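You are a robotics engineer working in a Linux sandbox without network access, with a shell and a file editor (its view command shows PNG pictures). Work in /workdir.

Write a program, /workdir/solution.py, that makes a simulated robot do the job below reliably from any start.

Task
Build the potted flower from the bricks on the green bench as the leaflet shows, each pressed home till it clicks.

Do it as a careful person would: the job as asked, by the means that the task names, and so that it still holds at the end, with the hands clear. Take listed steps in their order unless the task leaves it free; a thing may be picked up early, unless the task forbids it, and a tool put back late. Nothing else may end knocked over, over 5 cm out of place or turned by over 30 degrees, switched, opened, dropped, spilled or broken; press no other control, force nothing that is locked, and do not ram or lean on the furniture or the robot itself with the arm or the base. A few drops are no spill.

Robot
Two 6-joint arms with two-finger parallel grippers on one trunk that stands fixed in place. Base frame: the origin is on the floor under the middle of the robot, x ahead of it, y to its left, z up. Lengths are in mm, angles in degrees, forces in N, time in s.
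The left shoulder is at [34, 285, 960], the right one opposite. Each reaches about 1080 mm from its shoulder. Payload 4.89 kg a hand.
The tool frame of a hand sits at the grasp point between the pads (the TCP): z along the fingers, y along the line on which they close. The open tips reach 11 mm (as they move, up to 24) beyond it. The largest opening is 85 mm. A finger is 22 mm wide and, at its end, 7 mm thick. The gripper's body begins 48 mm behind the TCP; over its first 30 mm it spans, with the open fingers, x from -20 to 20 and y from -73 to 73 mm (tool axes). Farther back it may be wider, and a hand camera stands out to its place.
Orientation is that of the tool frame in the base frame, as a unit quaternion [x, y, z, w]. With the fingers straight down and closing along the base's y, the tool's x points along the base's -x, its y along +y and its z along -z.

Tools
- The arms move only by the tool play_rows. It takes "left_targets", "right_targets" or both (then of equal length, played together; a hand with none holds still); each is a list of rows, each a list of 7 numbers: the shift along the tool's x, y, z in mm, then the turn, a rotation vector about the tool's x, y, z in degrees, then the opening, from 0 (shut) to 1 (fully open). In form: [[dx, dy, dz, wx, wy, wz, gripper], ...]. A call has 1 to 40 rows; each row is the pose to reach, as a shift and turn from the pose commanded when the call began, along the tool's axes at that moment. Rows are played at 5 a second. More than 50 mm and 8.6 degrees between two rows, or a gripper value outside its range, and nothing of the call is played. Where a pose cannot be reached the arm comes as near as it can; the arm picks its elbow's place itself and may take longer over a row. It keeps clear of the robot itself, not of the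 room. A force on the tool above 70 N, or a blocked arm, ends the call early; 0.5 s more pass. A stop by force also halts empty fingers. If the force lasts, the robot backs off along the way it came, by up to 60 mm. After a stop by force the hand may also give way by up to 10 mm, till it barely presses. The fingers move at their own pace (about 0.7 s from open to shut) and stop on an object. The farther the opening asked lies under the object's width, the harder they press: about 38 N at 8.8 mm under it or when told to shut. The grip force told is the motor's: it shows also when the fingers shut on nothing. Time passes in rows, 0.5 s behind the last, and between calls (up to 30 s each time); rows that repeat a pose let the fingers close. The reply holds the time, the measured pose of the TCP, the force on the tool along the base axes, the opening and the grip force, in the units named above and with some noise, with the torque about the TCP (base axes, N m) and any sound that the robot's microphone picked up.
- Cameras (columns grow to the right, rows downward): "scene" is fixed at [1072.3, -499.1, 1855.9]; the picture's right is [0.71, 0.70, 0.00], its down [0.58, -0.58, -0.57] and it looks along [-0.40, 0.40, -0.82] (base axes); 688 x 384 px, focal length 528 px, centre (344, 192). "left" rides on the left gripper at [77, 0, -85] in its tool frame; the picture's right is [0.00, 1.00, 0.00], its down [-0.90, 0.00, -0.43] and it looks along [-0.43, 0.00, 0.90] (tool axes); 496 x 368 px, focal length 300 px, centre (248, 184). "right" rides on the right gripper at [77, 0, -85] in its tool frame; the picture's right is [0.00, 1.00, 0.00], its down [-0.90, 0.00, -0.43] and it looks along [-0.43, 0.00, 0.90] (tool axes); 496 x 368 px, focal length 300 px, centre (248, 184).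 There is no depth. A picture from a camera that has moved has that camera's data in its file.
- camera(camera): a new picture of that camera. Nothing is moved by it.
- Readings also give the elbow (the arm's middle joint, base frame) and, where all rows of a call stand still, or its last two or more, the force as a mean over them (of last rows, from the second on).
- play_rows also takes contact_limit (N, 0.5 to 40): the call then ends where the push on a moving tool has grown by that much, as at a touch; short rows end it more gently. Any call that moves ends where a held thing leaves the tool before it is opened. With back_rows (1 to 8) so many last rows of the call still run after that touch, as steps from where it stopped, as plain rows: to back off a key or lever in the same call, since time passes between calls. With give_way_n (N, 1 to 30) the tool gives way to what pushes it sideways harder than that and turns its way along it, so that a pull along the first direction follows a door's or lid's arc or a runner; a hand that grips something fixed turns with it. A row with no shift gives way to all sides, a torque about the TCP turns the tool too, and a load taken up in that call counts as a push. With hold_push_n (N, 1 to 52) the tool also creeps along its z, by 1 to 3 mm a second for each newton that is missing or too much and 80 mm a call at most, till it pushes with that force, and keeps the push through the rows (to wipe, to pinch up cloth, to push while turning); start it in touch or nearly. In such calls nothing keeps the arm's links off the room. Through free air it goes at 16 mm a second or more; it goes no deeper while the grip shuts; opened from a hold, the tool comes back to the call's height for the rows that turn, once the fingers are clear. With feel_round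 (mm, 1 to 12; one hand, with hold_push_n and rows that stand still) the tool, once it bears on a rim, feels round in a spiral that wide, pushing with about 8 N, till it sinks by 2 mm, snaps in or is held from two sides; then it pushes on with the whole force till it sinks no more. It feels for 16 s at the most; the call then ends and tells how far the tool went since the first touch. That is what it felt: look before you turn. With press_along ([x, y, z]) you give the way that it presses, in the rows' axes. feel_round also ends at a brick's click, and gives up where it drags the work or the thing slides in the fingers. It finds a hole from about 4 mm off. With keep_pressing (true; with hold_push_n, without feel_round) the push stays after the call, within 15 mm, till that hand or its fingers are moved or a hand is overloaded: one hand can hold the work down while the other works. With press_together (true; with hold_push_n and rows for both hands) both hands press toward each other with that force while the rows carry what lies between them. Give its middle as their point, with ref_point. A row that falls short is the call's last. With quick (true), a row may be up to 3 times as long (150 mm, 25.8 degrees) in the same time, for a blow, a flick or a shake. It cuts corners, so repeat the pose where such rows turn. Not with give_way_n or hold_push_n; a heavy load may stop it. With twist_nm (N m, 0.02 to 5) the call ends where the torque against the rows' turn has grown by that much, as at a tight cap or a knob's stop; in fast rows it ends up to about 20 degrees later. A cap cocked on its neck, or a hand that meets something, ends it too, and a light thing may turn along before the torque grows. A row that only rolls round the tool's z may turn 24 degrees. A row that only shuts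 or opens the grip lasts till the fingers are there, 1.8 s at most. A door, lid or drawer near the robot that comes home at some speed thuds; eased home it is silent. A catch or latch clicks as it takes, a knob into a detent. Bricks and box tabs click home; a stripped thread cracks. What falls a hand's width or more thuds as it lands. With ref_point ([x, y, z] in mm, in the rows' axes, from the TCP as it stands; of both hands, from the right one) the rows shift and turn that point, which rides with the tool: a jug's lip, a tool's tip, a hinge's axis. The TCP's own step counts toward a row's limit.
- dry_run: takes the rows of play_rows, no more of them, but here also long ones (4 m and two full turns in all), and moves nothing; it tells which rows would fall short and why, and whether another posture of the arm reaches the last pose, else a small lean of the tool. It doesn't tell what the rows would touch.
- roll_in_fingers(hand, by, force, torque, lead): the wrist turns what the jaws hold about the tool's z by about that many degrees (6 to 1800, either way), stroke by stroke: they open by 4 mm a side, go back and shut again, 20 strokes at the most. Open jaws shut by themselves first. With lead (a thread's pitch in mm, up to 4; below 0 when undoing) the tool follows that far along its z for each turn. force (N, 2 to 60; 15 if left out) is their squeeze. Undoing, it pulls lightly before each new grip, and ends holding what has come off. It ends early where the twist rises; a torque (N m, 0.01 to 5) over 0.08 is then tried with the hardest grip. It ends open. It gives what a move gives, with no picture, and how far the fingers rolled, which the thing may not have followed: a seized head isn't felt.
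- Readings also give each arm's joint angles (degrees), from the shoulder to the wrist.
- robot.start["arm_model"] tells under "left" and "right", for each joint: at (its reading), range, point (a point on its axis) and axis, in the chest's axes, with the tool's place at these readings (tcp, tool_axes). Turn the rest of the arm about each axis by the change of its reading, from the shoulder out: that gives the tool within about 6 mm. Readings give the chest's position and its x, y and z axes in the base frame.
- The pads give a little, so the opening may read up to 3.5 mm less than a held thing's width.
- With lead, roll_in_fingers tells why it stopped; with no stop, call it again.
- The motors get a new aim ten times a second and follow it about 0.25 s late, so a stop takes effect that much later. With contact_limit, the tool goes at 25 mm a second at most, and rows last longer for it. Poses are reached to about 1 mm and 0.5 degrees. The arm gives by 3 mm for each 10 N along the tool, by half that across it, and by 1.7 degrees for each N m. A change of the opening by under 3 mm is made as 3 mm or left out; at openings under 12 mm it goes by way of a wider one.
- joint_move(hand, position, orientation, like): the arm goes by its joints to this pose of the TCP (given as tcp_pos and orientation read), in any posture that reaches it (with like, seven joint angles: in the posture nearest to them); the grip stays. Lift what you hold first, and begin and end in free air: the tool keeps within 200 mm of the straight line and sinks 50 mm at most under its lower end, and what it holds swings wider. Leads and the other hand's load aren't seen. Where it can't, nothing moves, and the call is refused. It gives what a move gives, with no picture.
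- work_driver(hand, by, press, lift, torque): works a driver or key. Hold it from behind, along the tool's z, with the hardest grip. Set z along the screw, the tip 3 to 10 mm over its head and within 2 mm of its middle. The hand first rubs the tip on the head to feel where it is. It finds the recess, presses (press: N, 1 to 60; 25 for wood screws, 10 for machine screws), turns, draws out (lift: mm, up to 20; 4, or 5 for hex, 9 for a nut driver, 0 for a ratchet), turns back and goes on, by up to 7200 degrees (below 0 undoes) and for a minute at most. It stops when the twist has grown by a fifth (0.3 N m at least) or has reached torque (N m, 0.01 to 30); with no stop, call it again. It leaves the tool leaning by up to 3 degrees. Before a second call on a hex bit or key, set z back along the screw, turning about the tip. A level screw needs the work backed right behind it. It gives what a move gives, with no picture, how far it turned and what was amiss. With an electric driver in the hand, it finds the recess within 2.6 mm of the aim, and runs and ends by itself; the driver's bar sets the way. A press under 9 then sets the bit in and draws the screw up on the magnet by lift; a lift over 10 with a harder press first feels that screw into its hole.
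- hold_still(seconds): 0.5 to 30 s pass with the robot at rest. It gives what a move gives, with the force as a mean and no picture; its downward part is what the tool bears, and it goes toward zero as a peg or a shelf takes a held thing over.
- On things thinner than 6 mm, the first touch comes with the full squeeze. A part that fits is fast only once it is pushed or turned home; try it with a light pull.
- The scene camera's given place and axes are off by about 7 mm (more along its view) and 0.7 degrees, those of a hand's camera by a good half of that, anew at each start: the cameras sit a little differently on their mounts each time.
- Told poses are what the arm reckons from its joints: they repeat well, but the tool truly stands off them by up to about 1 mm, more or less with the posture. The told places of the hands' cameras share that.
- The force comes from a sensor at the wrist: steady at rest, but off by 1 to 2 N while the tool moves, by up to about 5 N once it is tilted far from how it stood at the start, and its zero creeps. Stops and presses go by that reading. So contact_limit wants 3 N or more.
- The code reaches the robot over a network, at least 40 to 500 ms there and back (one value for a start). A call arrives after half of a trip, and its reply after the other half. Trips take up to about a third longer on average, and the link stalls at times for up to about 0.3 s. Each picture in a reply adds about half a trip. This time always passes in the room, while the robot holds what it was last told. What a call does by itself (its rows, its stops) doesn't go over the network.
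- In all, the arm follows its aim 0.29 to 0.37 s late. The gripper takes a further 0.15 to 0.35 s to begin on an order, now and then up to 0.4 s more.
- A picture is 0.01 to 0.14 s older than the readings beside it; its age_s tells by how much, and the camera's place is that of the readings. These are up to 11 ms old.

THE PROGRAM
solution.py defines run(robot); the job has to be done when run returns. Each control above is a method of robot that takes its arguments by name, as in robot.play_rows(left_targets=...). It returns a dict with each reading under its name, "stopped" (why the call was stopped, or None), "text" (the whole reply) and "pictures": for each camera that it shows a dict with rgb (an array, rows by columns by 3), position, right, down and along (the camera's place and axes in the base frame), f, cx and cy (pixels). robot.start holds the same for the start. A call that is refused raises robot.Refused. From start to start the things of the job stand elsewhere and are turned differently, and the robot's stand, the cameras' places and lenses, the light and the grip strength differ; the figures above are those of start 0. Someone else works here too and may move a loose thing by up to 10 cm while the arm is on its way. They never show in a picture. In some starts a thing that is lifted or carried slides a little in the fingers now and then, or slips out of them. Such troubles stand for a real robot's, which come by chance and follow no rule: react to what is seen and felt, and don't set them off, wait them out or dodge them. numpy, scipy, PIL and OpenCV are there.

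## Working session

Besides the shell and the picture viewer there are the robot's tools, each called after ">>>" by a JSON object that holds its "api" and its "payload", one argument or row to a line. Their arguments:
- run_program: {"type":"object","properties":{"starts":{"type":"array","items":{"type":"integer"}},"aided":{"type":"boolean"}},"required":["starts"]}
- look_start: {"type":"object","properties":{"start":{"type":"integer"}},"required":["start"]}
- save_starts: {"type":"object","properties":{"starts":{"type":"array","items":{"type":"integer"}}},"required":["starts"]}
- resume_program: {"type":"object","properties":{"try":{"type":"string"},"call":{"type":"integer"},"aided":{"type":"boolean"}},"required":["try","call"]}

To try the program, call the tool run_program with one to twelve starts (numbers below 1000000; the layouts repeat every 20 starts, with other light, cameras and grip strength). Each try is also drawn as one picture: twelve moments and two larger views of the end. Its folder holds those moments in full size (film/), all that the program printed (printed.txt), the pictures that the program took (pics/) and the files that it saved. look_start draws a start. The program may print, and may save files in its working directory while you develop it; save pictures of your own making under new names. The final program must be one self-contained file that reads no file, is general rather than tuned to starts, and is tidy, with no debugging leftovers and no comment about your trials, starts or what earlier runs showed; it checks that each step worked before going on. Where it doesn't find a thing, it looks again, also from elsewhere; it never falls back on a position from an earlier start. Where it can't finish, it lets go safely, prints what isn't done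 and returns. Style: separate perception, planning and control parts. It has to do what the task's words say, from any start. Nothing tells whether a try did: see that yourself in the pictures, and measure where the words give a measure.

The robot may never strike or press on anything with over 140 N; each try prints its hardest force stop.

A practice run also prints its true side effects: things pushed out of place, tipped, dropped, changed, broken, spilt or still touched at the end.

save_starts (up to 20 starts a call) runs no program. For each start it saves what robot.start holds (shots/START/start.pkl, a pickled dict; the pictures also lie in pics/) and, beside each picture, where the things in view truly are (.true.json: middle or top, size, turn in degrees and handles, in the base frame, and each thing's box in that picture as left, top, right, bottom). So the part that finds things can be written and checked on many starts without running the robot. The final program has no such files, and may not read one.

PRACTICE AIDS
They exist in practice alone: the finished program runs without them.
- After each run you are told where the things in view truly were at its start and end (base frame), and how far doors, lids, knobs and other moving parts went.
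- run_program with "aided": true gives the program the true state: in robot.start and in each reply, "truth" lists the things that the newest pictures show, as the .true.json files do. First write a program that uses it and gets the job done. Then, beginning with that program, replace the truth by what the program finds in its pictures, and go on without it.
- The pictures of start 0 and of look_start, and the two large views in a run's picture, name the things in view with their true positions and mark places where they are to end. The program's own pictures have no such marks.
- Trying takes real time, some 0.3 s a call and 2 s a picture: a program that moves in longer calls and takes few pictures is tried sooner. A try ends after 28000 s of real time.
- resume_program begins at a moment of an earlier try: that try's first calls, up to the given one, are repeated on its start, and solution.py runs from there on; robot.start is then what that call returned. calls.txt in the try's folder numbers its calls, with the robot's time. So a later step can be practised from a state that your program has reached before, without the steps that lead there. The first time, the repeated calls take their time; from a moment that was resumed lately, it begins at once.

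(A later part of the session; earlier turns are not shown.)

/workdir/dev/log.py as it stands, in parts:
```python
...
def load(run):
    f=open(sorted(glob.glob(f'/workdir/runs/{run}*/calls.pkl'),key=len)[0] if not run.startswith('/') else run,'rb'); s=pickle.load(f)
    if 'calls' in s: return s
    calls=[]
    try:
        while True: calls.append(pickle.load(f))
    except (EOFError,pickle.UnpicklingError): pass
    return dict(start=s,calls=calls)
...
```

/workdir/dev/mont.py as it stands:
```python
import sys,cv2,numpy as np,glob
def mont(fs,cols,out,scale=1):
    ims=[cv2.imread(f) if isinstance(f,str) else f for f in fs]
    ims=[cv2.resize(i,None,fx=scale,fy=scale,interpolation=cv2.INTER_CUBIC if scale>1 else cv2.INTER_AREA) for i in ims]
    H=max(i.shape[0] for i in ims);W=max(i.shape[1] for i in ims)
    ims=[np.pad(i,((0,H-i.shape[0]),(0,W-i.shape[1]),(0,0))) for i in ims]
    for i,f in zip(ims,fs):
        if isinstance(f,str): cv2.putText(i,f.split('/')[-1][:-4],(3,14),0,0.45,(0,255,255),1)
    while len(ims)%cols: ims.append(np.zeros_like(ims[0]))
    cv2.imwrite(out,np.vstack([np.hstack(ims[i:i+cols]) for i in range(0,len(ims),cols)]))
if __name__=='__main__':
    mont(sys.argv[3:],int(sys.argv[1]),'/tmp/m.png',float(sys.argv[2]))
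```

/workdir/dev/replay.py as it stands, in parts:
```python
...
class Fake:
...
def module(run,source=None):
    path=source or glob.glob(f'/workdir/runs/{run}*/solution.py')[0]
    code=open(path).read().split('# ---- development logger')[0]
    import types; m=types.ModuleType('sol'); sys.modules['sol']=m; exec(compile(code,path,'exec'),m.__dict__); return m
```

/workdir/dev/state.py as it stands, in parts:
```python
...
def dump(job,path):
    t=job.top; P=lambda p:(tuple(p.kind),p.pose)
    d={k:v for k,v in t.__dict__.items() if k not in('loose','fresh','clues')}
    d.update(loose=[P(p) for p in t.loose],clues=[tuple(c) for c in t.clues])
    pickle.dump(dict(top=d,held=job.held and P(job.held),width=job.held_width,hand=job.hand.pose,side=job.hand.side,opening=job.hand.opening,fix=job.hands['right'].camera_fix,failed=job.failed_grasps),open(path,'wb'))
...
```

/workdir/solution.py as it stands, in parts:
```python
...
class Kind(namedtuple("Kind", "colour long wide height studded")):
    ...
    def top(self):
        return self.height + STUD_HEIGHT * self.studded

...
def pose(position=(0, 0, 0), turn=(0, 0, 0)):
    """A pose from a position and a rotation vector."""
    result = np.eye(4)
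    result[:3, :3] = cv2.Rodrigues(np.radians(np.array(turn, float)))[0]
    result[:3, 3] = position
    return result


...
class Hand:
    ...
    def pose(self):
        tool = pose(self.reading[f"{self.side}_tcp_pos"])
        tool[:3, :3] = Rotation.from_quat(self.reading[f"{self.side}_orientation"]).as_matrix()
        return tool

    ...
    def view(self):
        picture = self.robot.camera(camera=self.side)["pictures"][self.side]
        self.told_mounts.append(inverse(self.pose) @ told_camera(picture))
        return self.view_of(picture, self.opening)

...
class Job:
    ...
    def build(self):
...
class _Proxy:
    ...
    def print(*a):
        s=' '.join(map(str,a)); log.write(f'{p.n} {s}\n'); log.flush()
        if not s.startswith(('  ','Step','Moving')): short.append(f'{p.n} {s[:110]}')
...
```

View /tmp/m.png

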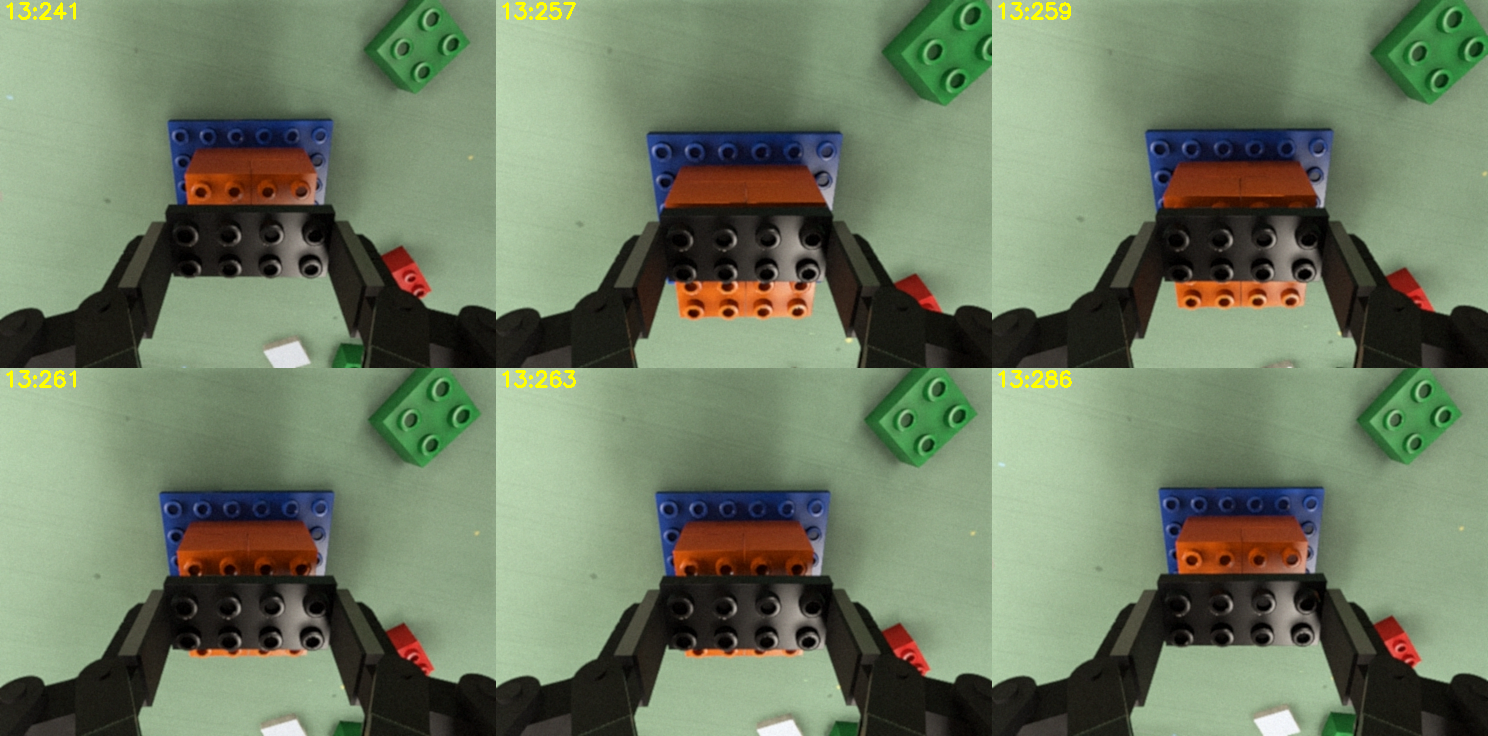

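```bash
cd /workdir; cat src/b_see.py
```

```text
# ======================================================================================================
# Perception
# ======================================================================================================

LABELS = {name: number for number, name in
          enumerate(("other", "bench", "grey", "white", "black", "red", "orange", "yellow", "green", "blue"))}
BENCH_COLOUR = np.float32([120, 150, 128])
PATTERN_TRUST, EDGE_ERROR = 0.5, 1.5
FINE_REACHES = (4, 3, 2, 1.5, 1.2, 1.2)
ON_BENCH, ANY_HEIGHT = (10, 10, 0.3, 0.05, 0.05, 10), (10, 10, 8, 0.5, 0.5, 10)


def sample(image, pixels):
    """The image, interpolated at an array (rows x columns x 2) of pixel places."""
    return cv2.remap(image, np.float32(pixels - 0.5), None, cv2.INTER_LINEAR, borderMode=cv2.BORDER_REPLICATE)


def told_camera(picture):
    camera = pose(picture["position"])
    camera[:3, :3] = Rotation.from_matrix(np.c_[picture["right"], picture["down"], picture["along"]]).as_matrix()
    return camera


class View:
    """One picture with its camera. `fix` is how the camera truly sits against its told place, if that is known.

    For a hand's camera, `mount` is its told place in the tool frame and `opening` that of the fingers.
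    """

    def __init__(self, picture, fix=None, opening=None, mount=USUAL_MOUNT):
        self.picture, self.opening, self.mount, self.told = picture, opening, mount, told_camera(picture)
        self.fix, self.spread, self.doubt = (np.eye(4), ANY_HEIGHT, 6.0) if fix is None else (fix, ON_BENCH, 1.5)
        self.focal, self.centre = picture["f"], np.array([picture["cx"], picture["cy"]])
        self.rgb = np.float32(picture["rgb"])
        self.size = np.array(self.rgb.shape[1::-1])

    @property
    def camera(self):
        return self.told @ self.fix

    @property
    def tool(self):
        return self.told @ inverse(self.mount)

    def pinhole(self, local):
        return self.focal * local[..., :2] / np.maximum(local[..., 2:], 1.0) + self.centre

    def project(self, points):
        return self.pinhole(carry(inverse(self.camera), points))

    def scale_at(self, point):
        """Pixels for each millimetre."""
        return self.focal / max(carry(inverse(self.camera), point)[2], 1.0)

    def blur_at(self, point):
        """How many millimetres of a level top one pixel spans there; one at the least."""
        sight = self.camera[:3, 3] - point
        return max(1.0, sight @ sight / max(sight[2], 1.0) / self.focal)

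    def on_level(self, pixels, height):
        """Where the rays through these pixels meet a level plane."""
        flat = (np.asarray(pixels, float) - self.centre) / self.focal
        rays = np.concatenate([flat, np.ones_like(flat[..., :1])], -1) @ self.camera[:3, :3].T
        return self.camera[:3, 3] + rays * ((self.camera[2, 3] - height) / np.maximum(-rays[..., 2:], 1e-3))

    def look_up(self, image, pixels):
        at = np.clip(pixels, 0, self.size - 1).astype(np.int32)
        return image[at[..., 1], at[..., 0]]

    def cover(self, solids):
        """A mask of where convex solids show, each given by its corners."""
        mask = np.zeros(self.rgb.shape[:2], np.uint8)
        for corners in solids:
            if carry(inverse(self.camera), corners)[:, 2].max() > 10:
                hull = cv2.convexHull(np.int32(np.clip(self.project(corners) - 0.5, -1e4, 1e4) * 8))
                cv2.fillConvexPoly(mask, hull, 1, shift=3)
        return mask > 0

    def silhouette(self, parts):
        return self.cover(carry(part.pose, solid) for part in parts for solid in solid_model(part.kind))

    @cached_property
    def open_field(self):
        """A mask of the pixels that are neither on the border nor behind the hand's own fingers."""
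        mask = np.zeros(self.rgb.shape[:2], np.uint8)
        mask[3:-3, 3:-3] = 1
        if self.opening is not None:
            balls = np.vstack(hand_balls(round(self.opening)))
            local = carry(inverse(self.mount @ self.fix), balls[:, :3])
            for middle, radius in zip(local, balls[:, 3]):
                if middle[2] > 2 * radius:
                    spot = tuple(int(value) for value in self.pinhole(middle))
                    cv2.circle(mask, spot, int(self.focal * (1.25 * radius + self.doubt) / middle[2]), 0, -1)
        return mask > 0

    @cached_property
    def smooth(self):
        return cv2.GaussianBlur(self.rgb, (0, 0), 0.7)

    @cached_property
    def labels(self):
        """A colour name for each pixel, judged against the bench round it to cancel light and colour cast."""
        image = cv2.GaussianBlur(self.rgb, (0, 0), 1.0)
        hue, saturation, value = cv2.split(cv2.cvtColor(image / 255, cv2.COLOR_RGB2HSV))
        bench = (hue > 70) & (hue < 190) & (saturation > 0.08) & (saturation < 0.42) & (value > 0.2)
        usual = np.median(image[bench], 0) if bench.sum() > 500 else BENCH_COLOUR
        for _ in range(2):
            weighted = np.dstack([image, np.ones_like(hue)]) * bench[..., None]
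            local = cv2.GaussianBlur(cv2.resize(weighted, None, fx=0.125, fy=0.125, interpolation=cv2.INTER_AREA),
                                     (0, 0), 4)
            local = cv2.resize((local[..., :3] + 0.02 * usual) / (local[..., 3:] + 0.02), tuple(self.size))
            hue, saturation, value = cv2.split(cv2.cvtColor(image / local * BENCH_COLOUR / 150, cv2.COLOR_RGB2HSV))
            bench = (hue > 95) & (hue < 175) & (saturation > 0.115) & (saturation < 0.36) & (value > 0.4)
        hue = (hue + 40) % 360 - 40
        pale = saturation < 0.115
        tests = {"bench": bench,
                 "white": (saturation < 0.2) & (value > 1.15),
                 "black": ((saturation < 0.38) & (value < 0.45)) | (pale & (value < 0.7)),
                 "grey": pale,
                 "red": (hue < 11) & (saturation > 0.2),
                 "orange": (hue < 34) & (saturation > 0.25),
                 "yellow": (hue > 34) & (hue < 65) & (saturation > 0.3),
                 "green": (hue > 105) & (hue < 165) & (saturation > 0.36),
                 "blue": (hue > 200) & (hue < 255)}
        return np.select(list(tests.values()), [LABELS[name] for name in tests]).astype(np.uint8)

    def shows(self, *colours):
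        return np.any([self.labels == LABELS[colour] for colour in colours], 0) & self.open_field

    @cached_property
    def slopes(self):
        return [cv2.Sobel(self.smooth, cv2.CV_32F, 1 - axis, axis, scale=0.125) for axis in (0, 1)]

    @cached_property
    def noise(self):
        """The colour slope (levels for each pixel) that grain alone makes."""
        return max(0.8, float(np.median(np.linalg.norm(self.slopes[0][::3, ::3], axis=2))))

    @cached_property
    def grain(self):
        """Edge directions as complex numbers of doubled angle: size 1 on a clear edge, 0 on plain ground."""
        x, y = self.slopes
        xx, yy, xy = (cv2.GaussianBlur((a * b).sum(2), (0, 0), 0.8) for a, b in ((x, x), (y, y), (x, y)))
        return np.complex64((xx - yy + 2j * xy) / (xx + yy + (4 * self.noise) ** 2) * self.open_field)

    def blind_to(self, balls):
        """The same view without what these balls (x, y, z, radius) may hide."""
        rays = np.float32(np.dstack([(np.indices(self.size).T - self.centre) / self.focal, np.ones(self.size[::-1])]))
        rays /= np.linalg.norm(rays, axis=2, keepdims=True)
        rest = copy(self)
        rest.open_field = self.open_field.copy()
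        for middle, radius in zip(np.float32(carry(inverse(self.camera), balls[:, :3])), balls[:, 3]):
            rest.open_field &= rays @ middle < np.sqrt(max(middle @ middle - radius ** 2, 0))
        return rest

    def beyond(self, parts):
        """The same view, blind along the edges that these parts account for."""
        points, directions, _ = visible_edges(self, parts)
        strokes = self.project(points[:, None] + directions[:, None] * [[-1.2], [1.2]]) - 0.5
        lines = cv2.polylines(np.zeros(self.rgb.shape[:2], np.uint8), np.int32(strokes * 8), False, 1, 2, shift=3)
        grain, rest = self.grain, copy(self)
        rest.open_field, rest.grain = self.open_field & (lines == 0), grain * (lines == 0)
        return rest


@lru_cache(maxsize=None)
def solid_model(kind):
    """The corners of a part's body and of each of its studs."""
    angles = np.arange(8) * np.pi / 4
    stud = np.array([(STUD_RADII[0] * np.cos(a), STUD_RADII[0] * np.sin(a), z)
                     for a in angles for z in (kind.height, kind.top)])
    return [(CORNERS + (0, 0, 1)) * kind.size / 2] + [stud + (x, y, 0) for x, y in kind.studs]


def rim_points(kind, inset):
    """Points round the underside, so far in from its edge, each with the direction of that edge."""
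    half, axes = kind.size / 2 - inset, np.eye(3)
    return np.array([(t * (half[along] - 2) * axes[along] + side * half[1 - along] * axes[1 - along], axes[along])
                     for along in (0, 1) for side in (-1, 1) for t in np.linspace(-1, 1, int(half[along] / 2))])


@lru_cache(maxsize=None)
def edge_model(kind):
    """Points on a part's edges, each as five rows: place, direction, the two faces' normals, the faces' widths.

    The last number marks the fine pattern: the studs on top, the tubes and the rim underneath.
    """
    rows, size, axes = [], kind.size - (2 * BEVEL, 2 * BEVEL, 0), np.eye(3)
    for along, first, second in ((0, 1, 2), (1, 0, 2), (2, 0, 1)):
        for a, b in ((-1, -1), (-1, 1), (1, -1), (1, 1)):
            corner = (a * axes[first] + b * axes[second] + axes[2]) * size / 2
            for t in np.linspace(-1, 1, int(size[along] / 2.2)) * (size[along] / 2 - 1.5):
                rows.append((corner + t * axes[along], axes[along], a * axes[first], b * axes[second],
                             (size[second], size[first], 0)))
    for middles, radii, z, face in ((kind.studs, STUD_RADII, kind.top, axes[2]), (kind.tubes, TUBE_RADII, 0, -axes[2])):
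        for x, y in middles:
            for step in range(20):
                radius, c, s = radii[step % 2], np.cos(step * np.pi / 10), np.sin(step * np.pi / 10)
                rows.append(((x + radius * c, y + radius * s, z), (-s, c, 0), face, face, (99, 99, 1)))
    rows += [(*row, -axes[2], -axes[2], (99, 99, 1)) for row in rim_points(kind, WALL)]
    return np.array(rows, float)


def hidden_by(part, eye, points):
    """Which of the points the part's body or studs hide from the eye."""
    to_part = inverse(part.pose)
    start = carry(to_part, points)
    way = carry(to_part, eye) - start
    way[np.abs(way) < 1e-9] = 1e-9
    half = part.kind.size / 2 - (BEVEL, BEVEL, 0) - 0.05
    low, high = ((0, 0, part.kind.height / 2) + np.array([-half, half])[:, None] - start) / way
    enter, leave = np.minimum(low, high).max(1), np.maximum(low, high).min(1)
    hidden = (enter < leave) & (leave > 0)
    if part.kind.studded:
        for level in part.kind.height + STUD_HEIGHT * np.array([0.0, 0.33, 0.66, 0.98]):
            t = (level - start[:, 2]) / way[:, 2]
            spot = start[:, :2] + t[:, None] * way[:, :2]
            hidden |= ((t > -1e-6) & (np.abs(spot) < half[:2]).all(1)
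                       & (np.linalg.norm(spot % PITCH - PITCH / 2, axis=1) < STUD_RADII[0] + 0.3))
    return hidden


def unhidden(view, points, parts):
    eye = view.camera[:3, 3]
    seen = np.ones(len(points), bool)
    for part in parts:
        seen[seen] = ~hidden_by(part, eye, points[seen])
    return seen


def visible_edges(view, parts, others=()):
    """The edge points of the parts that face the camera unhidden: places, directions, whether in the pattern."""
    eye, found = view.camera[:3, 3], []
    for part in parts:
        model = edge_model(part.kind)
        sight = carry(inverse(part.pose), eye) - model[:, 0]
        facing = np.einsum("nkj,nj->nk", model[:, 2:4], sight) / np.sum(sight ** 2, 1, keepdims=True)
        breadth = facing * model[:, 4, :2] * view.focal
        model = model[(breadth.max(1) > 0) & ((breadth.min(1) <= 0) | (breadth.min(1) > 3))]
        found.append(np.c_[carry(part.pose, model[:, 0]), model[:, 1] @ part.pose[:3, :3].T, model[:, 4, 2]])
    found = np.vstack(found)
    found = found[unhidden(view, found[:, :3], [*parts, *others])]
    return found[:, :3], found[:, 3:6], found[:, 6] > 0


def visible_faces(view, parts, others=()):
    """Points spread over the parts' unhidden faces, with the colour label that each should show."""
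    eye, points, labels = view.camera[:3, 3], [], []
    for part in parts:
        half = part.kind.size / 2
        ticks = [np.linspace(-1, 1, max(1, round(h / 4))) * (h - 4) if h > 5 else np.zeros(1) for h in half]
        for axis in range(3):
            side = np.sign((carry(inverse(part.pose), eye) - (0, 0, half[2]))[axis])
            if axis == 2 or half[2] > 5:
                grid = np.meshgrid(*[[side * half[i]] if i == axis else ticks[i] for i in range(3)])
                face = np.stack(grid, -1).reshape(-1, 3) + (0, 0, half[2] + 0.1 * (axis == 2))
                face = rim_points(part.kind, WALL / 2)[:, 0] if axis == 2 and side < 0 else face
                points.append(carry(part.pose, face))
                labels.append(np.full(len(face), LABELS[part.kind.colour]))
    points, labels = np.vstack(points), np.concatenate(labels)
    seen = unhidden(view, points, [*parts, *others])
    return points[seen], labels[seen]


def image_normals(view, points, directions):
    pixels = view.project(points)
    along = view.project(points + 0.1 * directions) - pixels
    along /= np.maximum(np.linalg.norm(along, axis=1, keepdims=True), 1e-9)
    return pixels, along[:, ::-1] * (1, -1)


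def nearest_edges(view, pixels, normals, reach):
    """Along each normal: the offset of the most likely picture edge, and how clear it is (0 to 1)."""
    steps = np.arange(-np.ceil(reach + 1), np.ceil(reach + 1) + 0.1, 0.5)
    line = pixels[:, None] + steps[None, :, None] * normals[:, None]
    along = (normals[:, ::-1] * (1, -1))[:, None]
    profile = sum(sample(view.smooth, line + aside * along) for aside in (-0.8, 0, 0.8)) / 3
    slope = np.linalg.norm(profile[:, 2:] - profile[:, :-2], axis=2)
    before, at, after = slope[:, :-2], slope[:, 1:-1], slope[:, 2:]
    peak = (at >= before) & (at > after)
    offsets = steps[2:-2] + 0.25 * (before - after) / np.minimum(before - 2 * at + after, -1e-6)
    merit = peak * np.sqrt(at) * np.exp(-np.minimum((offsets / reach) ** 2, 50))
    best = (np.arange(len(pixels)), merit.argmax(1))
    clear = at[best] ** 2 / (at[best] ** 2 + (5 * view.noise) ** 2)
    return np.where(peak[best], offsets[best], 0), clear * peak[best]


def align(sights, spread, reaches=FINE_REACHES):
    """Finds the numbers that lay model edges on picture edges.

    `sights(numbers)` lists (view, camera pose, parts, the pose to carry them by, things in front of them);
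    `spread` is how far each number is expected to stray from zero.
    """
    spread, numbers = np.array(spread, float), np.zeros(len(spread))
    for reach in reaches:
        matches = []
        for view, camera, parts, frame, others in sights(numbers):
            undo = view.camera @ inverse(camera) @ frame
            points, directions, fine = visible_edges(view, [Part(p.kind, undo @ p.pose) for p in parts], others)
            pixels, normals = image_normals(view, points, directions)
            keep = view.look_up(view.open_field, pixels) & (~fine | (reach <= 4))
            if keep.sum() < 12:
                return None
            pixels, normals = pixels[keep], normals[keep]
            offsets, clear = nearest_edges(view, pixels, normals, reach)
            matches.append((carry(inverse(undo), points[keep]), normals, np.sum(pixels * normals, 1) + offsets,
                            clear * np.where(fine[keep], PATTERN_TRUST, 1.0)))

        def misses(trial):
            return np.concatenate([np.sum(view.pinhole(carry(inverse(camera) @ frame, points)) * normals, 1) - aim
                                   for (view, camera, _, frame, _), (points, normals, aim, _)
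                                   in zip(sights(trial), matches)])

        trust, miss = np.concatenate([match[3] for match in matches]), misses(numbers)
        slopes = np.stack([misses(numbers + 0.01 * unit) - miss for unit in np.eye(len(spread))], 1) / 0.01
        step = np.zeros(len(spread))
        for _ in range(4):
            weights = trust / (1 + ((miss + slopes @ step) / (0.4 * reach)) ** 2) ** 2 / EDGE_ERROR ** 2
            step = -np.linalg.solve(slopes.T @ (weights[:, None] * slopes) + np.diag(spread ** -2.0),
                                    slopes.T @ (weights * miss) + numbers / spread ** 2)
        numbers = numbers + step
    return numbers


def settle(views, parts, frame, spread, others=(), pivot=None, reaches=FINE_REACHES):
    """Refines the pose of a rigid group; it may shift along and turn about the pivot's axes within `spread`."""
    pivot = pose(frame[:3, 3]) if pivot is None else pivot
    rest = inverse(pivot) @ frame

    def placed(numbers):
        return pivot @ pose(numbers[:3], numbers[3:]) @ rest

    numbers = align(lambda trial: [(view, view.camera, parts, placed(trial), others) for view in views],
                    spread, reaches)
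    return frame if numbers is None else placed(numbers)


Match = namedtuple("Match", "edges colour seen pattern")


def judge(view, parts, others=()):
    """How well the picture bears the parts out: the share of edges, of colour, and of the parts that is in view."""
    points, directions, fine = visible_edges(view, parts, others)
    pixels, normals = image_normals(view, points, directions)
    keep = view.look_up(view.open_field, pixels)
    faces, labels = visible_faces(view, parts, others)
    spots = view.project(faces)
    shown = view.look_up(view.open_field, spots)
    if keep.sum() < 12 or not shown.any():
        return Match(0.0, 0.0, 0.0, 0.0)
    offsets, clear = nearest_edges(view, pixels[keep], normals[keep], 2.0)
    agree = (view.look_up(view.grain, pixels[keep]) * np.conj(normals[keep] @ (1, 1j)) ** 2).real > 0
    support = np.sqrt(clear) * agree * (np.abs(offsets) < 1.2)
    edges = np.mean([support[group].mean() for group in (fine[keep], ~fine[keep]) if group.sum() > 5])
    colour = np.mean(view.look_up(view.labels, spots[shown]) == labels[shown])
    return Match(edges, colour, keep.mean(), support[fine[keep]].sum() / max(fine[keep].sum(), 1))


def judge_loose(view, part, others):
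    """The same for one loose part. A tile has no studs to go by, so its top must not show the underside's pattern."""
    match = judge(view, [part], others)
    if not part.kind.studded and not match.pattern:
        turned_over = Part(part.kind, part.pose @ pose((0, 0, part.kind.height), (180, 0, 0)))
        if judge(view, [turned_over], others).pattern > 0.5:
            return match._replace(edges=0.0)
    return match


def thinned(array, count):
    return array[np.linspace(0, len(array) - 1, min(len(array), count)).astype(int)]


def sweep(view, parts, frames, shifts, others=()):
    """Tries each pose at each shift in the picture; gives the one that fits best, shifted level."""
    best_score, best = -1.0, frames[0]
    for frame in frames:
        placed = moved(parts, frame)
        points, directions, fine = visible_edges(view, placed, others)
        faces, labels = visible_faces(view, placed, others)
        if len(points) < 12 or not len(faces):
            continue
        spots = view.project(thinned(faces, 30))
        score = 0.5 * (view.look_up(view.labels, spots + shifts[:, None]) == thinned(labels, 30)).mean(1)
        likely = np.argsort(-score, kind="stable")[:500]
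        score = score[likely]
        for group, share in ((fine, 0.4), (~fine, 0.6 if fine.any() else 1.0)):
            if group.any():
                pixels, normals = image_normals(view, thinned(points[group], 70), thinned(directions[group], 70))
                grain = view.look_up(view.grain, pixels + shifts[likely, None])
                score += share * (grain @ np.complex64(np.conj(normals @ (1, 1j)) ** 2)).real / len(pixels)
        if score.max() > best_score:
            middle = points.mean(0)
            way = view.on_level(view.project(middle) + shifts[likely[score.argmax()]], middle[2]) - middle
            best_score, best = score.max(), shifted(frame, way)
    return best


def shift_grid(radius, step):
    ticks = np.arange(-int(radius / step), int(radius / step) + 1) * step
    grid = np.stack(np.meshgrid(ticks, ticks), -1).reshape(-1, 2)
    return np.float32(grid[np.linalg.norm(grid, axis=1) <= radius + 1e-6])


def turned(frame, angles):
    """The pose turned about the upright through its own origin, once for each angle."""
    return [level_pose(*frame[:3, 3], angle) @ pose(-frame[:3, 3]) @ frame for angle in angles]


def find_near(view, parts, frame, radius, angles, others=(), spread=ON_BENCH):
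    """The pose of a rigid group that lies within the radius of a guess, turned by one of the angles."""
    scale, loose_height = view.scale_at(frame[:3, 3]), spread[2] > 2
    step = max(1.5, 1.2 * scale)
    frame = sweep(view, parts, turned(frame, angles), shift_grid(radius * scale, step), others)
    if loose_height:
        sight = (frame - view.camera)[:3, 3] / distance(frame, view.camera)
        frames = [shifted(trial, depth * sight) for trial in turned(frame, (-3, 0, 3)) for depth in range(-24, 25, 4)]
        frame = sweep(view, parts, frames, shift_grid(15 * step, step), others)
    frame = sweep(view, parts, turned(frame, (-4, -2, 0, 2, 4)), shift_grid(3 * step, step / 2), others)
    return settle([view], parts, frame, spread, others, reaches=(7, 5, 5) * loose_height + FINE_REACHES)
```

```bash
cd /workdir; cat src/b_see2.py; sed -n 1,260p src/b_see3.py
```

```text
@lru_cache(maxsize=None)
def leaflet_probes():
    """Points in the leaflet's frame, with what each earns if it shows paper and if it shows bench."""
    half, lean = LEAFLET_WIDTH / 2, pose(turn=(-LEAFLET_LEAN, 0, 0))
    across, up = np.linspace(25 - half, half - 25, 12), np.linspace(25, LEAFLET_HEIGHT - 25, 7)
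    rows = [(*carry(lean, (x, 0, z)), 0.5, -0.5) for x in across[::2] for z in up[1::2]]
    for gap in (4, 10, 22):
        rows += [(*carry(lean, (x, 0, gap)), 1, -1) for x in across]
        rows += [(x, -gap, 0, -1, 1) for x in across]
        for side in (-1, 1):
            rows += [(*carry(lean, (side * (half - gap), 0, z)), 1, -1) for z in up]
            rows += [(*carry(lean, (side * (half + gap), 0, z)), -0.5, 0.3) for z in up]
    return np.array(rows, np.float32)


def leaflet_scores(view, trials, bench):
    """How well each trial (x, y, yaw of the leaflet's lower edge) parts paper from bench, up to 1."""
    probes = leaflet_probes()
    foot, turn = trials[:, :2] @ (1, 1j), np.exp(1j * np.radians(trials[:, 2]))
    flat = foot[:, None] + turn[:, None] * (probes[:, :2] @ (1, 1j))
    pixels = view.project(np.stack([flat.real, flat.imag, np.broadcast_to(probes[:, 2] + bench, flat.shape)], -1))
    earned = (view.look_up(view.shows("white", "grey"), pixels) @ probes[:, 3]
              + view.look_up(view.shows("bench"), pixels) @ probes[:, 4])
    eye = (view.camera[:2, 3] @ (1, 1j) - foot) / turn
    height, lean = view.camera[2, 3] - bench, np.radians(LEAFLET_LEAN)
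    facing = (height * np.sin(lean) - eye.imag * np.cos(lean)) / np.hypot(np.abs(eye), height)
    return earned * np.clip(facing / 0.35, 0, 1) / np.maximum(probes[:, 3:].max(1), 0).sum()


def leaflet_share(view, leaflet):
    return leaflet_scores(view, np.array([[*leaflet[:2, 3], heading(leaflet[:3, 0])]]), leaflet[2, 3])[0]


def find_leaflet(views, bench):
    """The leaflet's pose and the largest share of its outline that one view bears out."""
    def scores(trials):
        return sum(leaflet_scores(view, trials, bench) * (0.3 if view.opening is None else 1) for view in views)

    seeds = []
    for view in views:
        border = grown(opened(view.shows("white", "grey"), 3), 5) & view.shows("bench")
        seeds.append(view.on_level(np.argwhere(border)[:, ::-1], bench)[:, :2])
    seeds = np.unique(np.round(np.vstack(seeds) / 20), axis=0) * 20
    seeds = seeds[np.linalg.norm(seeds, axis=1) < 1500]
    if not len(seeds):
        return None, 0.0
    batches = [np.c_[seeds, np.full(len(seeds), yaw)] for yaw in range(0, 360, 6)]
    best = np.vstack(batches)[np.concatenate([scores(batch) for batch in batches]).argmax()]
    for shift, turn in ((12, 2.0), (5, 1.0), (2, 0.4)):
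        ticks = np.arange(-4, 5)
        trials = best + np.stack(np.meshgrid(ticks * shift, ticks * shift, ticks * turn), -1).reshape(-1, 3)
        best = trials[scores(trials).argmax()]
    leaflet = level_pose(*best[:2], bench, best[2])
    return leaflet, max(leaflet_share(view, leaflet) for view in views)


Fit = namedtuple("Fit", "part edges filled covered seen")


def grown(mask, pixels):
    return cv2.dilate(np.uint8(mask), cv2.getStructuringElement(cv2.MORPH_ELLIPSE, (2 * pixels + 1,) * 2)) > 0


def opened(mask, pixels):
    """The mask without its thin shreds."""
    return cv2.morphologyEx(np.uint8(mask), cv2.MORPH_OPEN, np.ones((pixels, pixels), np.uint8)) > 0


def closed(mask, pixels):
    """The mask without its small holes."""
    return cv2.morphologyEx(np.uint8(mask), cv2.MORPH_CLOSE, np.ones((pixels, pixels), np.uint8)) > 0


def colour_mask(view, colour):
    return closed(opened(view.shows(colour, "grey") if colour in ("black", "white") else view.shows(colour), 3), 5)


Blob = namedtuple("Blob", "mask middle inland")


def blobs(view, mask, ground, level, least=200, most=16000):
    """The mask's patches of a likely size (in square mm), each with the share of its rim that lies on the ground."""
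    count, numbers, stats, middles = cv2.connectedComponentsWithStats(np.uint8(mask))
    for number in range(1, count):
        area = stats[number, cv2.CC_STAT_AREA]
        if area > 40 and least < area / view.scale_at(view.on_level(middles[number], level)) ** 2 < most:
            patch = numbers == number
            rim = grown(patch, 7) & ~grown(patch, 3) & view.open_field
            if rim.any() and ground[rim].mean() > 0.2:
                yield Blob(patch, middles[number], ground[rim].mean())


def blob_frame(view, blob, level):
    """The middle and the diagonal of the smallest rectangle round a blob, seen as lying at that level."""
    middle, sides, _ = cv2.minAreaRect(np.float32(view.on_level(np.argwhere(blob)[:, ::-1] + 0.5, level)[:, :2]))
    return middle, np.hypot(*sides)


def weigh(view, part, mask, free, others):
    """How far a part's edges and silhouette agree with the picture and with the mask of its colour."""
    match, shape = judge_loose(view, part, others), view.silhouette([part])
    near = grown(shape, min(int(6 * view.scale_at(part.middle)), 20) + 2)
    common, shown = (shape & mask).sum(), (shape & free).sum()
    return Fit(part, match.edges, common / max(shown, 1), (common + 1) / ((near & mask).sum() + 1),
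               min(match.seen, shown / max(shape.sum(), 1)))


def merit(fit):
    return 1.5 * fit.edges + fit.filled + fit.covered


def fit_blob(view, blob, free, kind, bench, others):
    """The best way for a part to stand upright on the bench in a blob."""
    middle, diagonal = blob_frame(view, blob, bench + kind.height / 2)
    is_whole = not (grown(blob, 3) & ~free).any()
    radius = np.clip((diagonal - np.hypot(*kind.size[:2])) / 2, 7 if is_whole else kind.size[0] / 2, 50)
    frame = find_near(view, [Part(kind, np.eye(4))], level_pose(*middle, bench, 0), radius,
                      np.arange(0, kind.symmetry, 7.5), others, view.spread)
    return weigh(view, Part(kind, frame), blob, free, others)


def either_way_up(view, part, others):
    """The part as it was fitted or, if its studs hardly show and its underside shows better, turned over."""
    match = judge(view, [part], others)
    if part.kind.studded and match.pattern < 0.65:
        guess = part.pose @ pose((0, 0, part.kind.top), (180, 0, 0))
        other = Part(part.kind, find_near(view, [Part(part.kind, np.eye(4))], guess, 4, (0,), others, view.spread))
        if judge(view, [other], others).edges > match.edges + 0.1:
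            return other
    return part


def parts_in_blob(view, blob, free, colour, bench, others):
    """The parts, lying flat on the bench, that explain a blob."""
    found, kinds = [], [kind for kind in KINDS if kind.colour == colour]
    while blob.sum() > 60 and len(found) < 4:
        best = max((fit_blob(view, blob, free, kind, bench, others) for kind in kinds), key=merit)
        taken = grown(view.silhouette([best.part]), 2)
        could_be_longer = best.part.kind.long < max(kind.long for kind in kinds)
        if (best.seen < 0.7 or best.edges < 0.6 or best.filled < 0.65 or best.covered < 0.78 or merit(best) < 2.65
                or could_be_longer and free[grown(taken, 2)].mean() < 0.97):
            break
        found.append(put_down(either_way_up(view, best.part, others), bench))
        blob = opened(blob & ~taken, 5)
    return found


class Outline:
    """What one view tells of a part that lies at an odd angle: the patch it must cover, and where it cannot be."""

    WAYS = np.stack([np.cos(np.arange(16) * np.pi / 8), np.sin(np.arange(16) * np.pi / 8)])

    def __init__(self, view, patch, allowed, spot):
        self.view, self.patch, self.scale = view, patch, view.scale_at(spot)
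        pixels = np.argwhere(patch)[:, ::-1] + 0.5
        self.middle, self.extent = pixels.mean(0), (pixels @ self.WAYS).max(0)
        self.astray = cv2.distanceTransform(np.uint8(~allowed), cv2.DIST_L2, 3)

    def misfit(self, points):
        """For each set of corner points: the mean square (mm) of how far it strays and how far it falls short."""
        pixels = self.view.project(points)
        misses = (self.view.look_up(self.astray, pixels), self.extent - (pixels @ self.WAYS).max(1))
        return sum(np.mean(np.clip(miss / self.scale, 0, 12) ** 2, 1) for miss in misses)


def meeting_point(outlines, guess):
    """The point nearest to the rays through the middles of the outlines."""
    weight, pull = 0.002 * np.eye(3), 0.002 * guess
    for outline in outlines:
        eye = outline.view.camera[:3, 3]
        ray = outline.view.on_level(outline.middle, guess[2]) - eye
        across = np.eye(3) - np.outer(ray, ray) / (ray @ ray)
        weight, pull = weight + across, pull + across @ eye
    return np.linalg.solve(weight, pull)


def poses_in_outlines(outlines, kind, spot, bench, others):
    """A few different poses in which a part would show in these outlines, found by a random search."""
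    studs = CORNERS[1::2] * (*(kind.size[:2] / 2 - 4.6), kind.top) if kind.studded else np.zeros((0, 3))
    body = np.vstack([CORNERS, CORNERS[:4] * (0, 1, 1)]) + (0, 0, 1)
    shape = np.vstack([body * kind.size / 2, studs]) - (0, 0, kind.top / 2)
    solids = [(part.pose @ pose((0, 0, part.kind.height / 2)), part.kind.size / 2) for part in others
              if np.linalg.norm(part.middle - spot) < 110]
    dice = np.random.default_rng(0)

    def misfit(turns, middles):
        points = middles[:, None] + shape @ turns.transpose(0, 2, 1)
        inner = np.concatenate([points, (points + middles[:, None]) / 2], 1)
        sunk = np.minimum(box_gaps(inner, 0.0, solids, 0.0), points[..., 2].min(1) - bench)
        return sum(outline.misfit(points) for outline in outlines) + 0.3 * sunk ** 2

    turns = Rotation.from_quat(dice.normal(size=(4000, 4))).as_matrix()
    middles = spot + dice.normal(0, 4, (len(turns), 3))
    kept = np.argsort(misfit(turns, middles))[:400:4]
    turns, middles, chains = turns[kept], middles[kept], np.arange(len(kept))
    for step in np.geomspace(1, 0.06, 30):
        change = step * dice.normal(size=(16, len(chains), 6)) * (np.arange(16) > 0)[:, None, None]
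        turns = Rotation.from_rotvec(0.16 * change[..., :3].reshape(-1, 3)).as_matrix() @ np.tile(turns, (16, 1, 1))
        middles = (middles + 4 * change[..., 3:]).reshape(-1, 3)
        costs = misfit(turns, middles)
        kept = costs.reshape(16, -1).argmin(0) * len(chains) + chains
        turns, middles, costs = turns[kept], middles[kept], costs[kept]
    frames = []
    for turn, middle in zip(turns[np.argsort(costs)], middles[np.argsort(costs)]):
        frame = pose(middle)
        frame[:3, :3] = turn
        if all(turn_between(frame @ pose(turn=(0, 0, angle)), other) > 12
               for other in frames for angle in range(0, 360, kind.symmetry)):
            frames += [frame, frame @ pose(turn=(180, 0, 0))]
    return [frame @ pose((0, 0, -kind.top / 2)) for frame in frames[:8]]


def levelled(part, bench):
    """The part laid flat on the bench, if it nearly lies so."""
    axis = np.abs(part.pose[2, :3]).argmax()
    up = part.pose[:3, axis] * np.sign(part.pose[2, axis])
    if up[2] < np.cos(np.radians(3)) or part.lowest > bench + 2.5:
        return part
    return put_down(squared(part, up, (0, 0, 1)), bench)


def locate(outlines, kinds, spot, bench, others):
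    """The part, lying at any angle and height, that best explains the outlines of several views; or None."""
    views, fits = [outline.view for outline in outlines], []
    for kind in kinds:
        for frame in poses_in_outlines(outlines, kind, spot, bench, others):
            part = Part(kind, frame)
            part = Part(kind, settle(views, [Part(kind, np.eye(4))], frame, (4,) * 3 + (8,) * 3, others,
                                     pose(part.middle), (7, 5) + FINE_REACHES))
            matches = [judge_loose(view, part, others) for view in views]
            covered = [grown(outline.view.silhouette([part]), 2)[outline.patch].mean() for outline in outlines]
            if part.lowest > bench - 3 and not any(clash(part, other) for other in others):
                fits.append(Fit(part, *np.mean(matches, 0)[:2], np.mean(covered), 1.0))
    best = max(fits, key=merit, default=None)
    if best is None or best.edges < 0.55 or best.filled < 0.6 or best.covered < 0.85:
        return None
    return levelled(best.part, bench)


def held_pose(view, held):
    """Where the part truly sits between the fingers (tool frame), or None if it does not show there."""
    group, expected, mask = [Part(held.kind, np.eye(4))], view.tool @ held.pose, colour_mask(view, held.kind.colour)
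    pivot, sliding = view.tool @ pose(held.middle), (5, 1, 4, 0.5, 6, 0.7)

    def fit(guess, spread, reaches=FINE_REACHES):
        part = Part(held.kind, settle([view], group, guess, spread, pivot=pivot, reaches=reaches))
        return weigh(view, part, mask, view.open_field, ())

    def search(pitch):
        trials = [pivot @ pose((x, 0, z), (0, pitch, 0)) @ inverse(pivot) @ expected
                  for x in range(-18, 19, 3) for z in range(-6, 16, 3)]
        return fit(sweep(view, group, trials, shift_grid(3, 1.5)), sliding)

    firm, loose = fit(expected, (3, 1, 0.4, 0.3, 0.4, 0.5)), fit(expected, sliding, (7, 5) + FINE_REACHES)
    has_slid = distance(firm.part.pose, loose.part.pose) > 1.2 or turn_between(firm.part.pose, loose.part.pose) > 1.2
    best = loose if loose.edges > firm.edges + (0.0 if has_slid else 0.05) else firm
    if max(firm.edges, loose.edges) < 0.75:
        fits = [search(pitch) for pitch in range(-30, 31, 6)]
        best = max([best, *(other for other in fits if other.covered > best.covered - 0.03)], key=merit)
    return inverse(view.tool) @ best.part.pose if best.edges > 0.6 else None


def seat_pose(view, top, held):
    """Where the next part belongs. The plant may lean a little, so only its top layers are gone by."""
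    place, model = SLOTS[top.built].place, assembly(np.eye(4), top.built)
    upper = [part for part in model if part.pose[2, 3] + part.kind.height > place[2, 3] - BRICK - 2]
    lower = moved([part for part in model if part not in upper], top.base)
    seat = settle([view], upper, top.base, (1.5, 1.5, 0.4, 0.3, 0.3, 1), held + lower,
                  pose(carry(top.base, place[:3, 3])), FINE_REACHES[1:]) @ place
    return level_pose(*seat[:3, 3], heading(seat[:3, 0]))


def plant_came_along(before, after, top, held):
    """Whether the plant has left its place between two views, for which the hand rose with the held part."""
    def support(view, frame):
        return judge(view, moved(model, frame), moved([held], view.tool)).edges

    model = assembly(np.eye(4), top.built)
    frame = find_near(before, model, top.base, 15, (-6, 0, 6), moved([held], before.tool), before.spread)
    lifted = after.tool @ inverse(before.tool) @ frame
    print("   stick", np.round([support(before, frame), support(after, frame), support(after, lifted)], 2))  # DEBUG
    return support(after, frame) < max(support(after, lifted), 0.8 * support(before, frame), 0.55)


def part_in_slot(view, base, number):
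    """A slot's part as it shows in the view, and how well it shows."""
    *below, part = assembly(base, number + 1)
    part = Part(part.kind, settle([view], [Part(part.kind, np.eye(4))], part.pose, (0.7, 0.7, 3, 1, 1, 0.7), below,
                                  pose(part.middle), (7, 5) + FINE_REACHES))
    return part, judge(view, [part], below)


def perched(view, kind, plant):
    """The ways for a part to stand on one of the plant's top layers, judged by edges that are not the plant's."""
    rest, group, base = view.beyond(plant), [Part(kind, np.eye(4))], plant[0].pose
    for level in sorted({round(part.pose[2, 3] + part.kind.top) for part in plant})[-3:]:
        frame = find_near(rest, group, shifted(base, (0, 0, level - 0.5 - base[2, 3])), 45,
                          np.arange(0, kind.symmetry, 7.5))
        part = Part(kind, settle([view], group, frame, (3, 3, 1.5, 3, 3, 3), plant))
        match = judge_loose(rest, part, plant)
        if (match.edges > 0.68 and match.colour > 0.45 and match.seen > 0.25
                and is_over(part, plant, 6) and not any(clash(part, other) for other in plant)):
            yield part


def is_borne_out(match):
    return match.edges > 0.7 and match.colour > 0.45 and match.seen > 0.5


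def calibrate(views, base):
    """How the camera truly sits against its told place, from close views of the bare base plate; None if unsure."""
    plate = [Part(BASE, np.eye(4))]
    fits = [(view, find_near(view, plate, base, 18, range(-6, 7, 3), spread=ANY_HEIGHT)) for view in views]
    fits = [(view, fit) for view, fit in fits if judge(view, moved(plate, fit)).edges > 0.65]
```

```bash
cd /workdir; cat dev/replay.py dev/state.py dev/common.py dev/wrap.py; ls dev
```

```text
"""replay(run, source=None): runs a solution against a logged run as long as the calls agree."""
import sys,pickle,glob,time,numpy as np
sys.path.insert(0,'/workdir/dev')
from log import load,line
class Diverged(BaseException): pass
class Fake:
    class Refused(Exception): pass
    def __init__(s,L,stop=None): s.start=L['start']; s.calls=L['calls']; s.i=0; s.stop=stop
    def __getattr__(s,n):
        def g(**kw):
            if s.i>=len(s.calls) or s.i==s.stop: raise Diverged(f'end at {s.i}')
            name,k,r=s.calls[s.i]
            if name!=n or set(k)!=set(kw): raise Diverged(f'call {s.i}: {n} {list(kw)} vs {name} {list(k)}')
            for key in k:
                if 'targets' in key and np.abs(np.array(k[key][-1])-kw[key][-1]).max()>3: raise Diverged(f'call {s.i}: {kw[key][-1]} vs {k[key][-1]}')
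            s.i+=1
            if 'refused' in r: raise s.Refused(r['refused'])
            return r
        return g
def module(run,source=None):
    path=source or glob.glob(f'/workdir/runs/{run}*/solution.py')[0]
    code=open(path).read().split('# ---- development logger')[0]
    import types; m=types.ModuleType('sol'); sys.modules['sol']=m; exec(compile(code,path,'exec'),m.__dict__); return m
"""state.py RUN STOP... : replays a run with its own source and pickles the worktop at those calls to /tmp/st_RUN_STOP.pkl"""
import sys,os; sys.path.insert(0,'/workdir/dev')
from replay import *
def dump(job,path):
    t=job.top; P=lambda p:(tuple(p.kind),p.pose)
    d={k:v for k,v in t.__dict__.items() if k not in('loose','fresh','clues')}
    d.update(loose=[P(p) for p in t.loose],clues=[tuple(c) for c in t.clues])
    pickle.dump(dict(top=d,held=job.held and P(job.held),width=job.held_width,hand=job.hand.pose,side=job.hand.side,opening=job.hand.opening,fix=job.hands['right'].camera_fix,failed=job.failed_grasps),open(path,'wb'))
if __name__=='__main__':
    run=sys.argv[1]; stops=sorted(map(int,sys.argv[2:])); L=load(run); m=module(run,f'/workdir/runs/{run}/solution.py'); m.print=lambda *a:None
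    class F(Fake):
        def __getattr__(s,n):
            if s.i in stops: dump(job,f'/tmp/st_{run}_{s.i}.pkl')
            return Fake.__getattr__(s,n)
    f=F(L,stops[-1]); code=open(f'/workdir/runs/{run}/solution.py').read()
    if 'deliberate drops' in code:
        m._run=lambda r:None; exec(code.split('# ---- development logger: deliberate drops')[1],m.__dict__); m.experiment(f)
    job=m.Job(f)
    try: job.build()
    except Diverged as e: print(e)
import pickle,json,sys,time,os
for _f in ('a_model','b_see','b_see2','b_see3','c_plan','d_control','e_job'):
    exec(compile(open(f'/workdir/src/{_f}.py').read(),f'/workdir/src/{_f}.py','exec'))
from mont import mont
np.set_printoptions(suppress=True,precision=2,linewidth=200)
NAMES={'blue base plate':BASE,'orange two-by-four brick':POT,'black two-by-four building plate':SOIL,'green two-by-two brick':STEM,'green two-by-six building plate':LEAVES,'red two-by-four brick':LONG_PETAL,'red two-by-two brick':SHORT_PETAL,'yellow two-by-two brick':HEART,'white two-by-two building tile':CAP}
def parts_of(truth): return [Part(NAMES[t['name']],level_pose(*t['centre'][:2],t['foot_top_z'][0],t['yaw'])) for t in truth if t['name'] in NAMES]
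PAL=np.uint8([(255,0,255),(150,190,160),(128,128,128),(255,255,255),(0,0,0),(0,0,220),(0,128,255),(0,230,230),(0,120,0),(220,60,0)])
def lab(v):
    im=PAL[v.labels].copy(); im[~v.open_field]//=2; return im
def draw(v,groups,k=2,others=()):
    im=cv2.resize(np.uint8(v.rgb[...,::-1]),None,fx=k,fy=k,interpolation=cv2.INTER_CUBIC)
    for g in groups:
        p,_,_=visible_edges(v,g,[o for o in others if o not in g]); u=v.project(p); u=u[v.look_up(v.open_field,u)]
        for x,y in (u*k).astype(int): im[y:y+2,x:x+2]=(255,255,0)
    return im
def state(run,i):
    d=pickle.load(open(f'/tmp/st_{run}_{i}.pkl','rb')); top=Worktop(); top.__dict__.update(d['top']); P=lambda p:Part(Kind(*p[0]),p[1])
    top.loose=[P(p) for p in top.loose]; top.clues=[Clue(*c) for c in top.clues]; d['held']=d['held'] and P(d['held']); return top,d
def view_of(L,i,fix=None):
    j=i; side=L['calls'][i][1]['camera']
    while L['calls'][j][0]=='camera': j-=1
    return View(L['calls'][i][2]['pictures'][side],fix,L['calls'][j][2][side+'_width'])

# ---- development logger (not part of the final program)
import pickle as _pickle, time as _time, traceback as _tb, resource as _res, builtins as _b
_run=run
class _Proxy:
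    def __init__(s,r):
        s._r=r; s.start=r.start; s.Refused=r.Refused; s.n=0; s.pics=0; s.f=open('calls.pkl','wb'); _pickle.dump(r.start,s.f)
    def __getattr__(s,n):
        f=getattr(s._r,n)
        def g(**kw):
            s.n+=1; s.pics+=n=='camera'
            try: r=f(**kw)
            except Exception as e:
                _pickle.dump((n,kw,{'refused':str(e)}),s.f); raise
            _pickle.dump((n,kw,r),s.f); s.f.flush()
            if 'leant' in r.get('text',''): print('!!!',[l for l in r['text'].split('\n') if 'leant' in l])
            return r
        return g
def run(robot):
    global print
    p=_Proxy(robot); log=open('log.txt','w'); t=_time.time(); short=[]
    def print(*a):
        s=' '.join(map(str,a)); log.write(f'{p.n} {s}\n'); log.flush()
        if not s.startswith(('  ','Step','Moving')): short.append(f'{p.n} {s[:110]}')
    try: globals().get('experiment',_run)(p)
    except Exception: print('CRASH',_tb.format_exc()[-100:]); log.write(_tb.format_exc())
    finally:
        p.f.close(); log.close()
        _b.print('\n'.join(short[-4:]))
        _b.print(f'{len(short)} notes, {p.n} calls, {p.pics} pics, cpu {_time.process_time():.0f}s, real {_time.time()-t:.0f}s, rss {_res.getrusage(0).ru_maxrss//1024}MB')
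aimlog.py
audit.py
c_held.py
clicks.py
colours.py
common.py
ed.py
exp1.py
far.py
final.sh
layouts.py
leaf.json
leaf2.json
leaf_dev.py
lib0.py
log.py
looks.py
make.sh
mont.py
replay.py
show.py
show2.py
state.py
sticklog.py
t6.py
t_cal.py
t_cal2.py
t_carry.py
t_conf.py
t_det.py
t_dims.py
t_fk.py
t_hand.py
t_hang.py
t_held.py
t_held2.py
t_ik.py
t_leaf.py
t_leaf2.py
t_map.py
t_map2.py
t_mount.py
t_ov.py
t_over.py
t_perch.py
t_plan.py
t_plan2.py
t_probe.py
t_rep.py
t_rep2.py
t_scan.py
t_seat.py
t_slot.py
t_stick.py
t_tile.py
t_top.py
t_under.py
t_under2.py
trace.py
wrap.py
x_drop.py
x_flip.py
x_hand.py
x_probe.py
x_stick.py
```

```bash
cd /workdir; nproc; free -g | head -2; cat dev/aimlog.py | head -50
```

```text
2
               total        used        free      shared  buff/cache   available
Mem:               3           0           3           0           0           3
"""aimlog.py RUN a b: replays; for each aim look between calls a and b prints held pose and seat vs truth, and draws"""
import sys,os; sys.path.insert(0,'/workdir/dev')
from replay import *
import cv2
run=sys.argv[1]; a,b=map(int,sys.argv[2:4]); L=load(run); m=module(run,f'/workdir/runs/{run}/solution.py'); m.print=lambda *a:None
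fake=Fake(L,b); job=m.Job(fake); old=m.seat_pose; out=[]
def seat(view,top,held):
    s=old(view,top,held); i=fake.i-1
    out.append(dict(i=i,base=top.base.copy(),built=top.built,held=(tuple(job.held.kind),job.held.pose),seat=s,fix=job.hand.camera_fix,opening=job.hand.opening))
    if i>=a: print(i,job.held.kind,'held',job.held.pose[:3,3].round(2).tolist(),np.round(np.degrees(job.held.pose[:2,2]),1),'seat',s[:3,3].round(2).tolist(),'base',top.base[:2,3].round(2).tolist())
    return s
m.seat_pose=seat
try: job.build()
except (Diverged,m.Trouble) as e: print(e)
pickle.dump(out,open(f'/tmp/aims_{run}.pkl','wb'))
```

```bash
cd /workdir; cat > dev/aimstudy.py <<'EOF'
"""aimstudy.py RUN: replays; records each aim look with prior and fitted held pose, and what the press then felt."""
import sys,os; sys.path.insert(0,'/workdir/dev')
from replay import *
run=sys.argv[1]; L=load(run); m=module(run,f'/workdir/runs/{run}/solution.py'); notes=[]
m.print=lambda *a:notes.append((fake.i,' '.join(map(str,a))))
fake=Fake(L); job=m.Job(fake); out=[]; last={}
oh=m.held_pose
def held_pose(view,held):
    r=oh(view,held); last.update(prior=held.pose.copy(),found=r,i=fake.i-1,mount=view.mount,fix=view.fix,opening=view.opening,tool=view.tool); return r
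m.held_pose=held_pose
op=m.Job.press_in
def press_in(self,seated):
    d=dict(last); d.update(run=run,kind=tuple(self.held.kind),built=self.top.built,seated=seated,base=self.top.base.copy(),start=fake.i,width=self.held_width); n=len(notes); out.append(d); d['outcome']='trouble'
    try: d['outcome']=op(self,seated)
    finally: d['notes']=notes[n:]; d['end']=fake.i
    return d['outcome']
m.Job.press_in=press_in
try: job.build()
except (Diverged,m.Trouble) as e: print(run,e)
pickle.dump(out,open(f'/tmp/study_{run}.pkl','wb'))
EOF
export OMP_NUM_THREADS=1; (ls runs | grep -E '^03[123]' | sort -r | xargs -P2 -n1 python3 dev/aimstudy.py > /tmp/study.log 2>&1 &) ; sleep 560; ls /tmp/study_*; cat /tmp/study.log
```

```text
/tmp/study_032_start70015.pkl
/tmp/study_032_start9340.pkl
/tmp/study_033_start81001.pkl
/tmp/study_033_start82303.pkl
/tmp/study_033_start83605.pkl
/tmp/study_033_start84907.pkl
/tmp/study_033_start86209.pkl
/tmp/study_033_start87513.pkl
/tmp/study_033_start88817.pkl
/tmp/study_033_start90119.pkl
/tmp/study_033_start91402.pkl
/tmp/study_033_start92708.pkl
/tmp/study_033_start94012.pkl
/tmp/study_033_start95316.pkl
```

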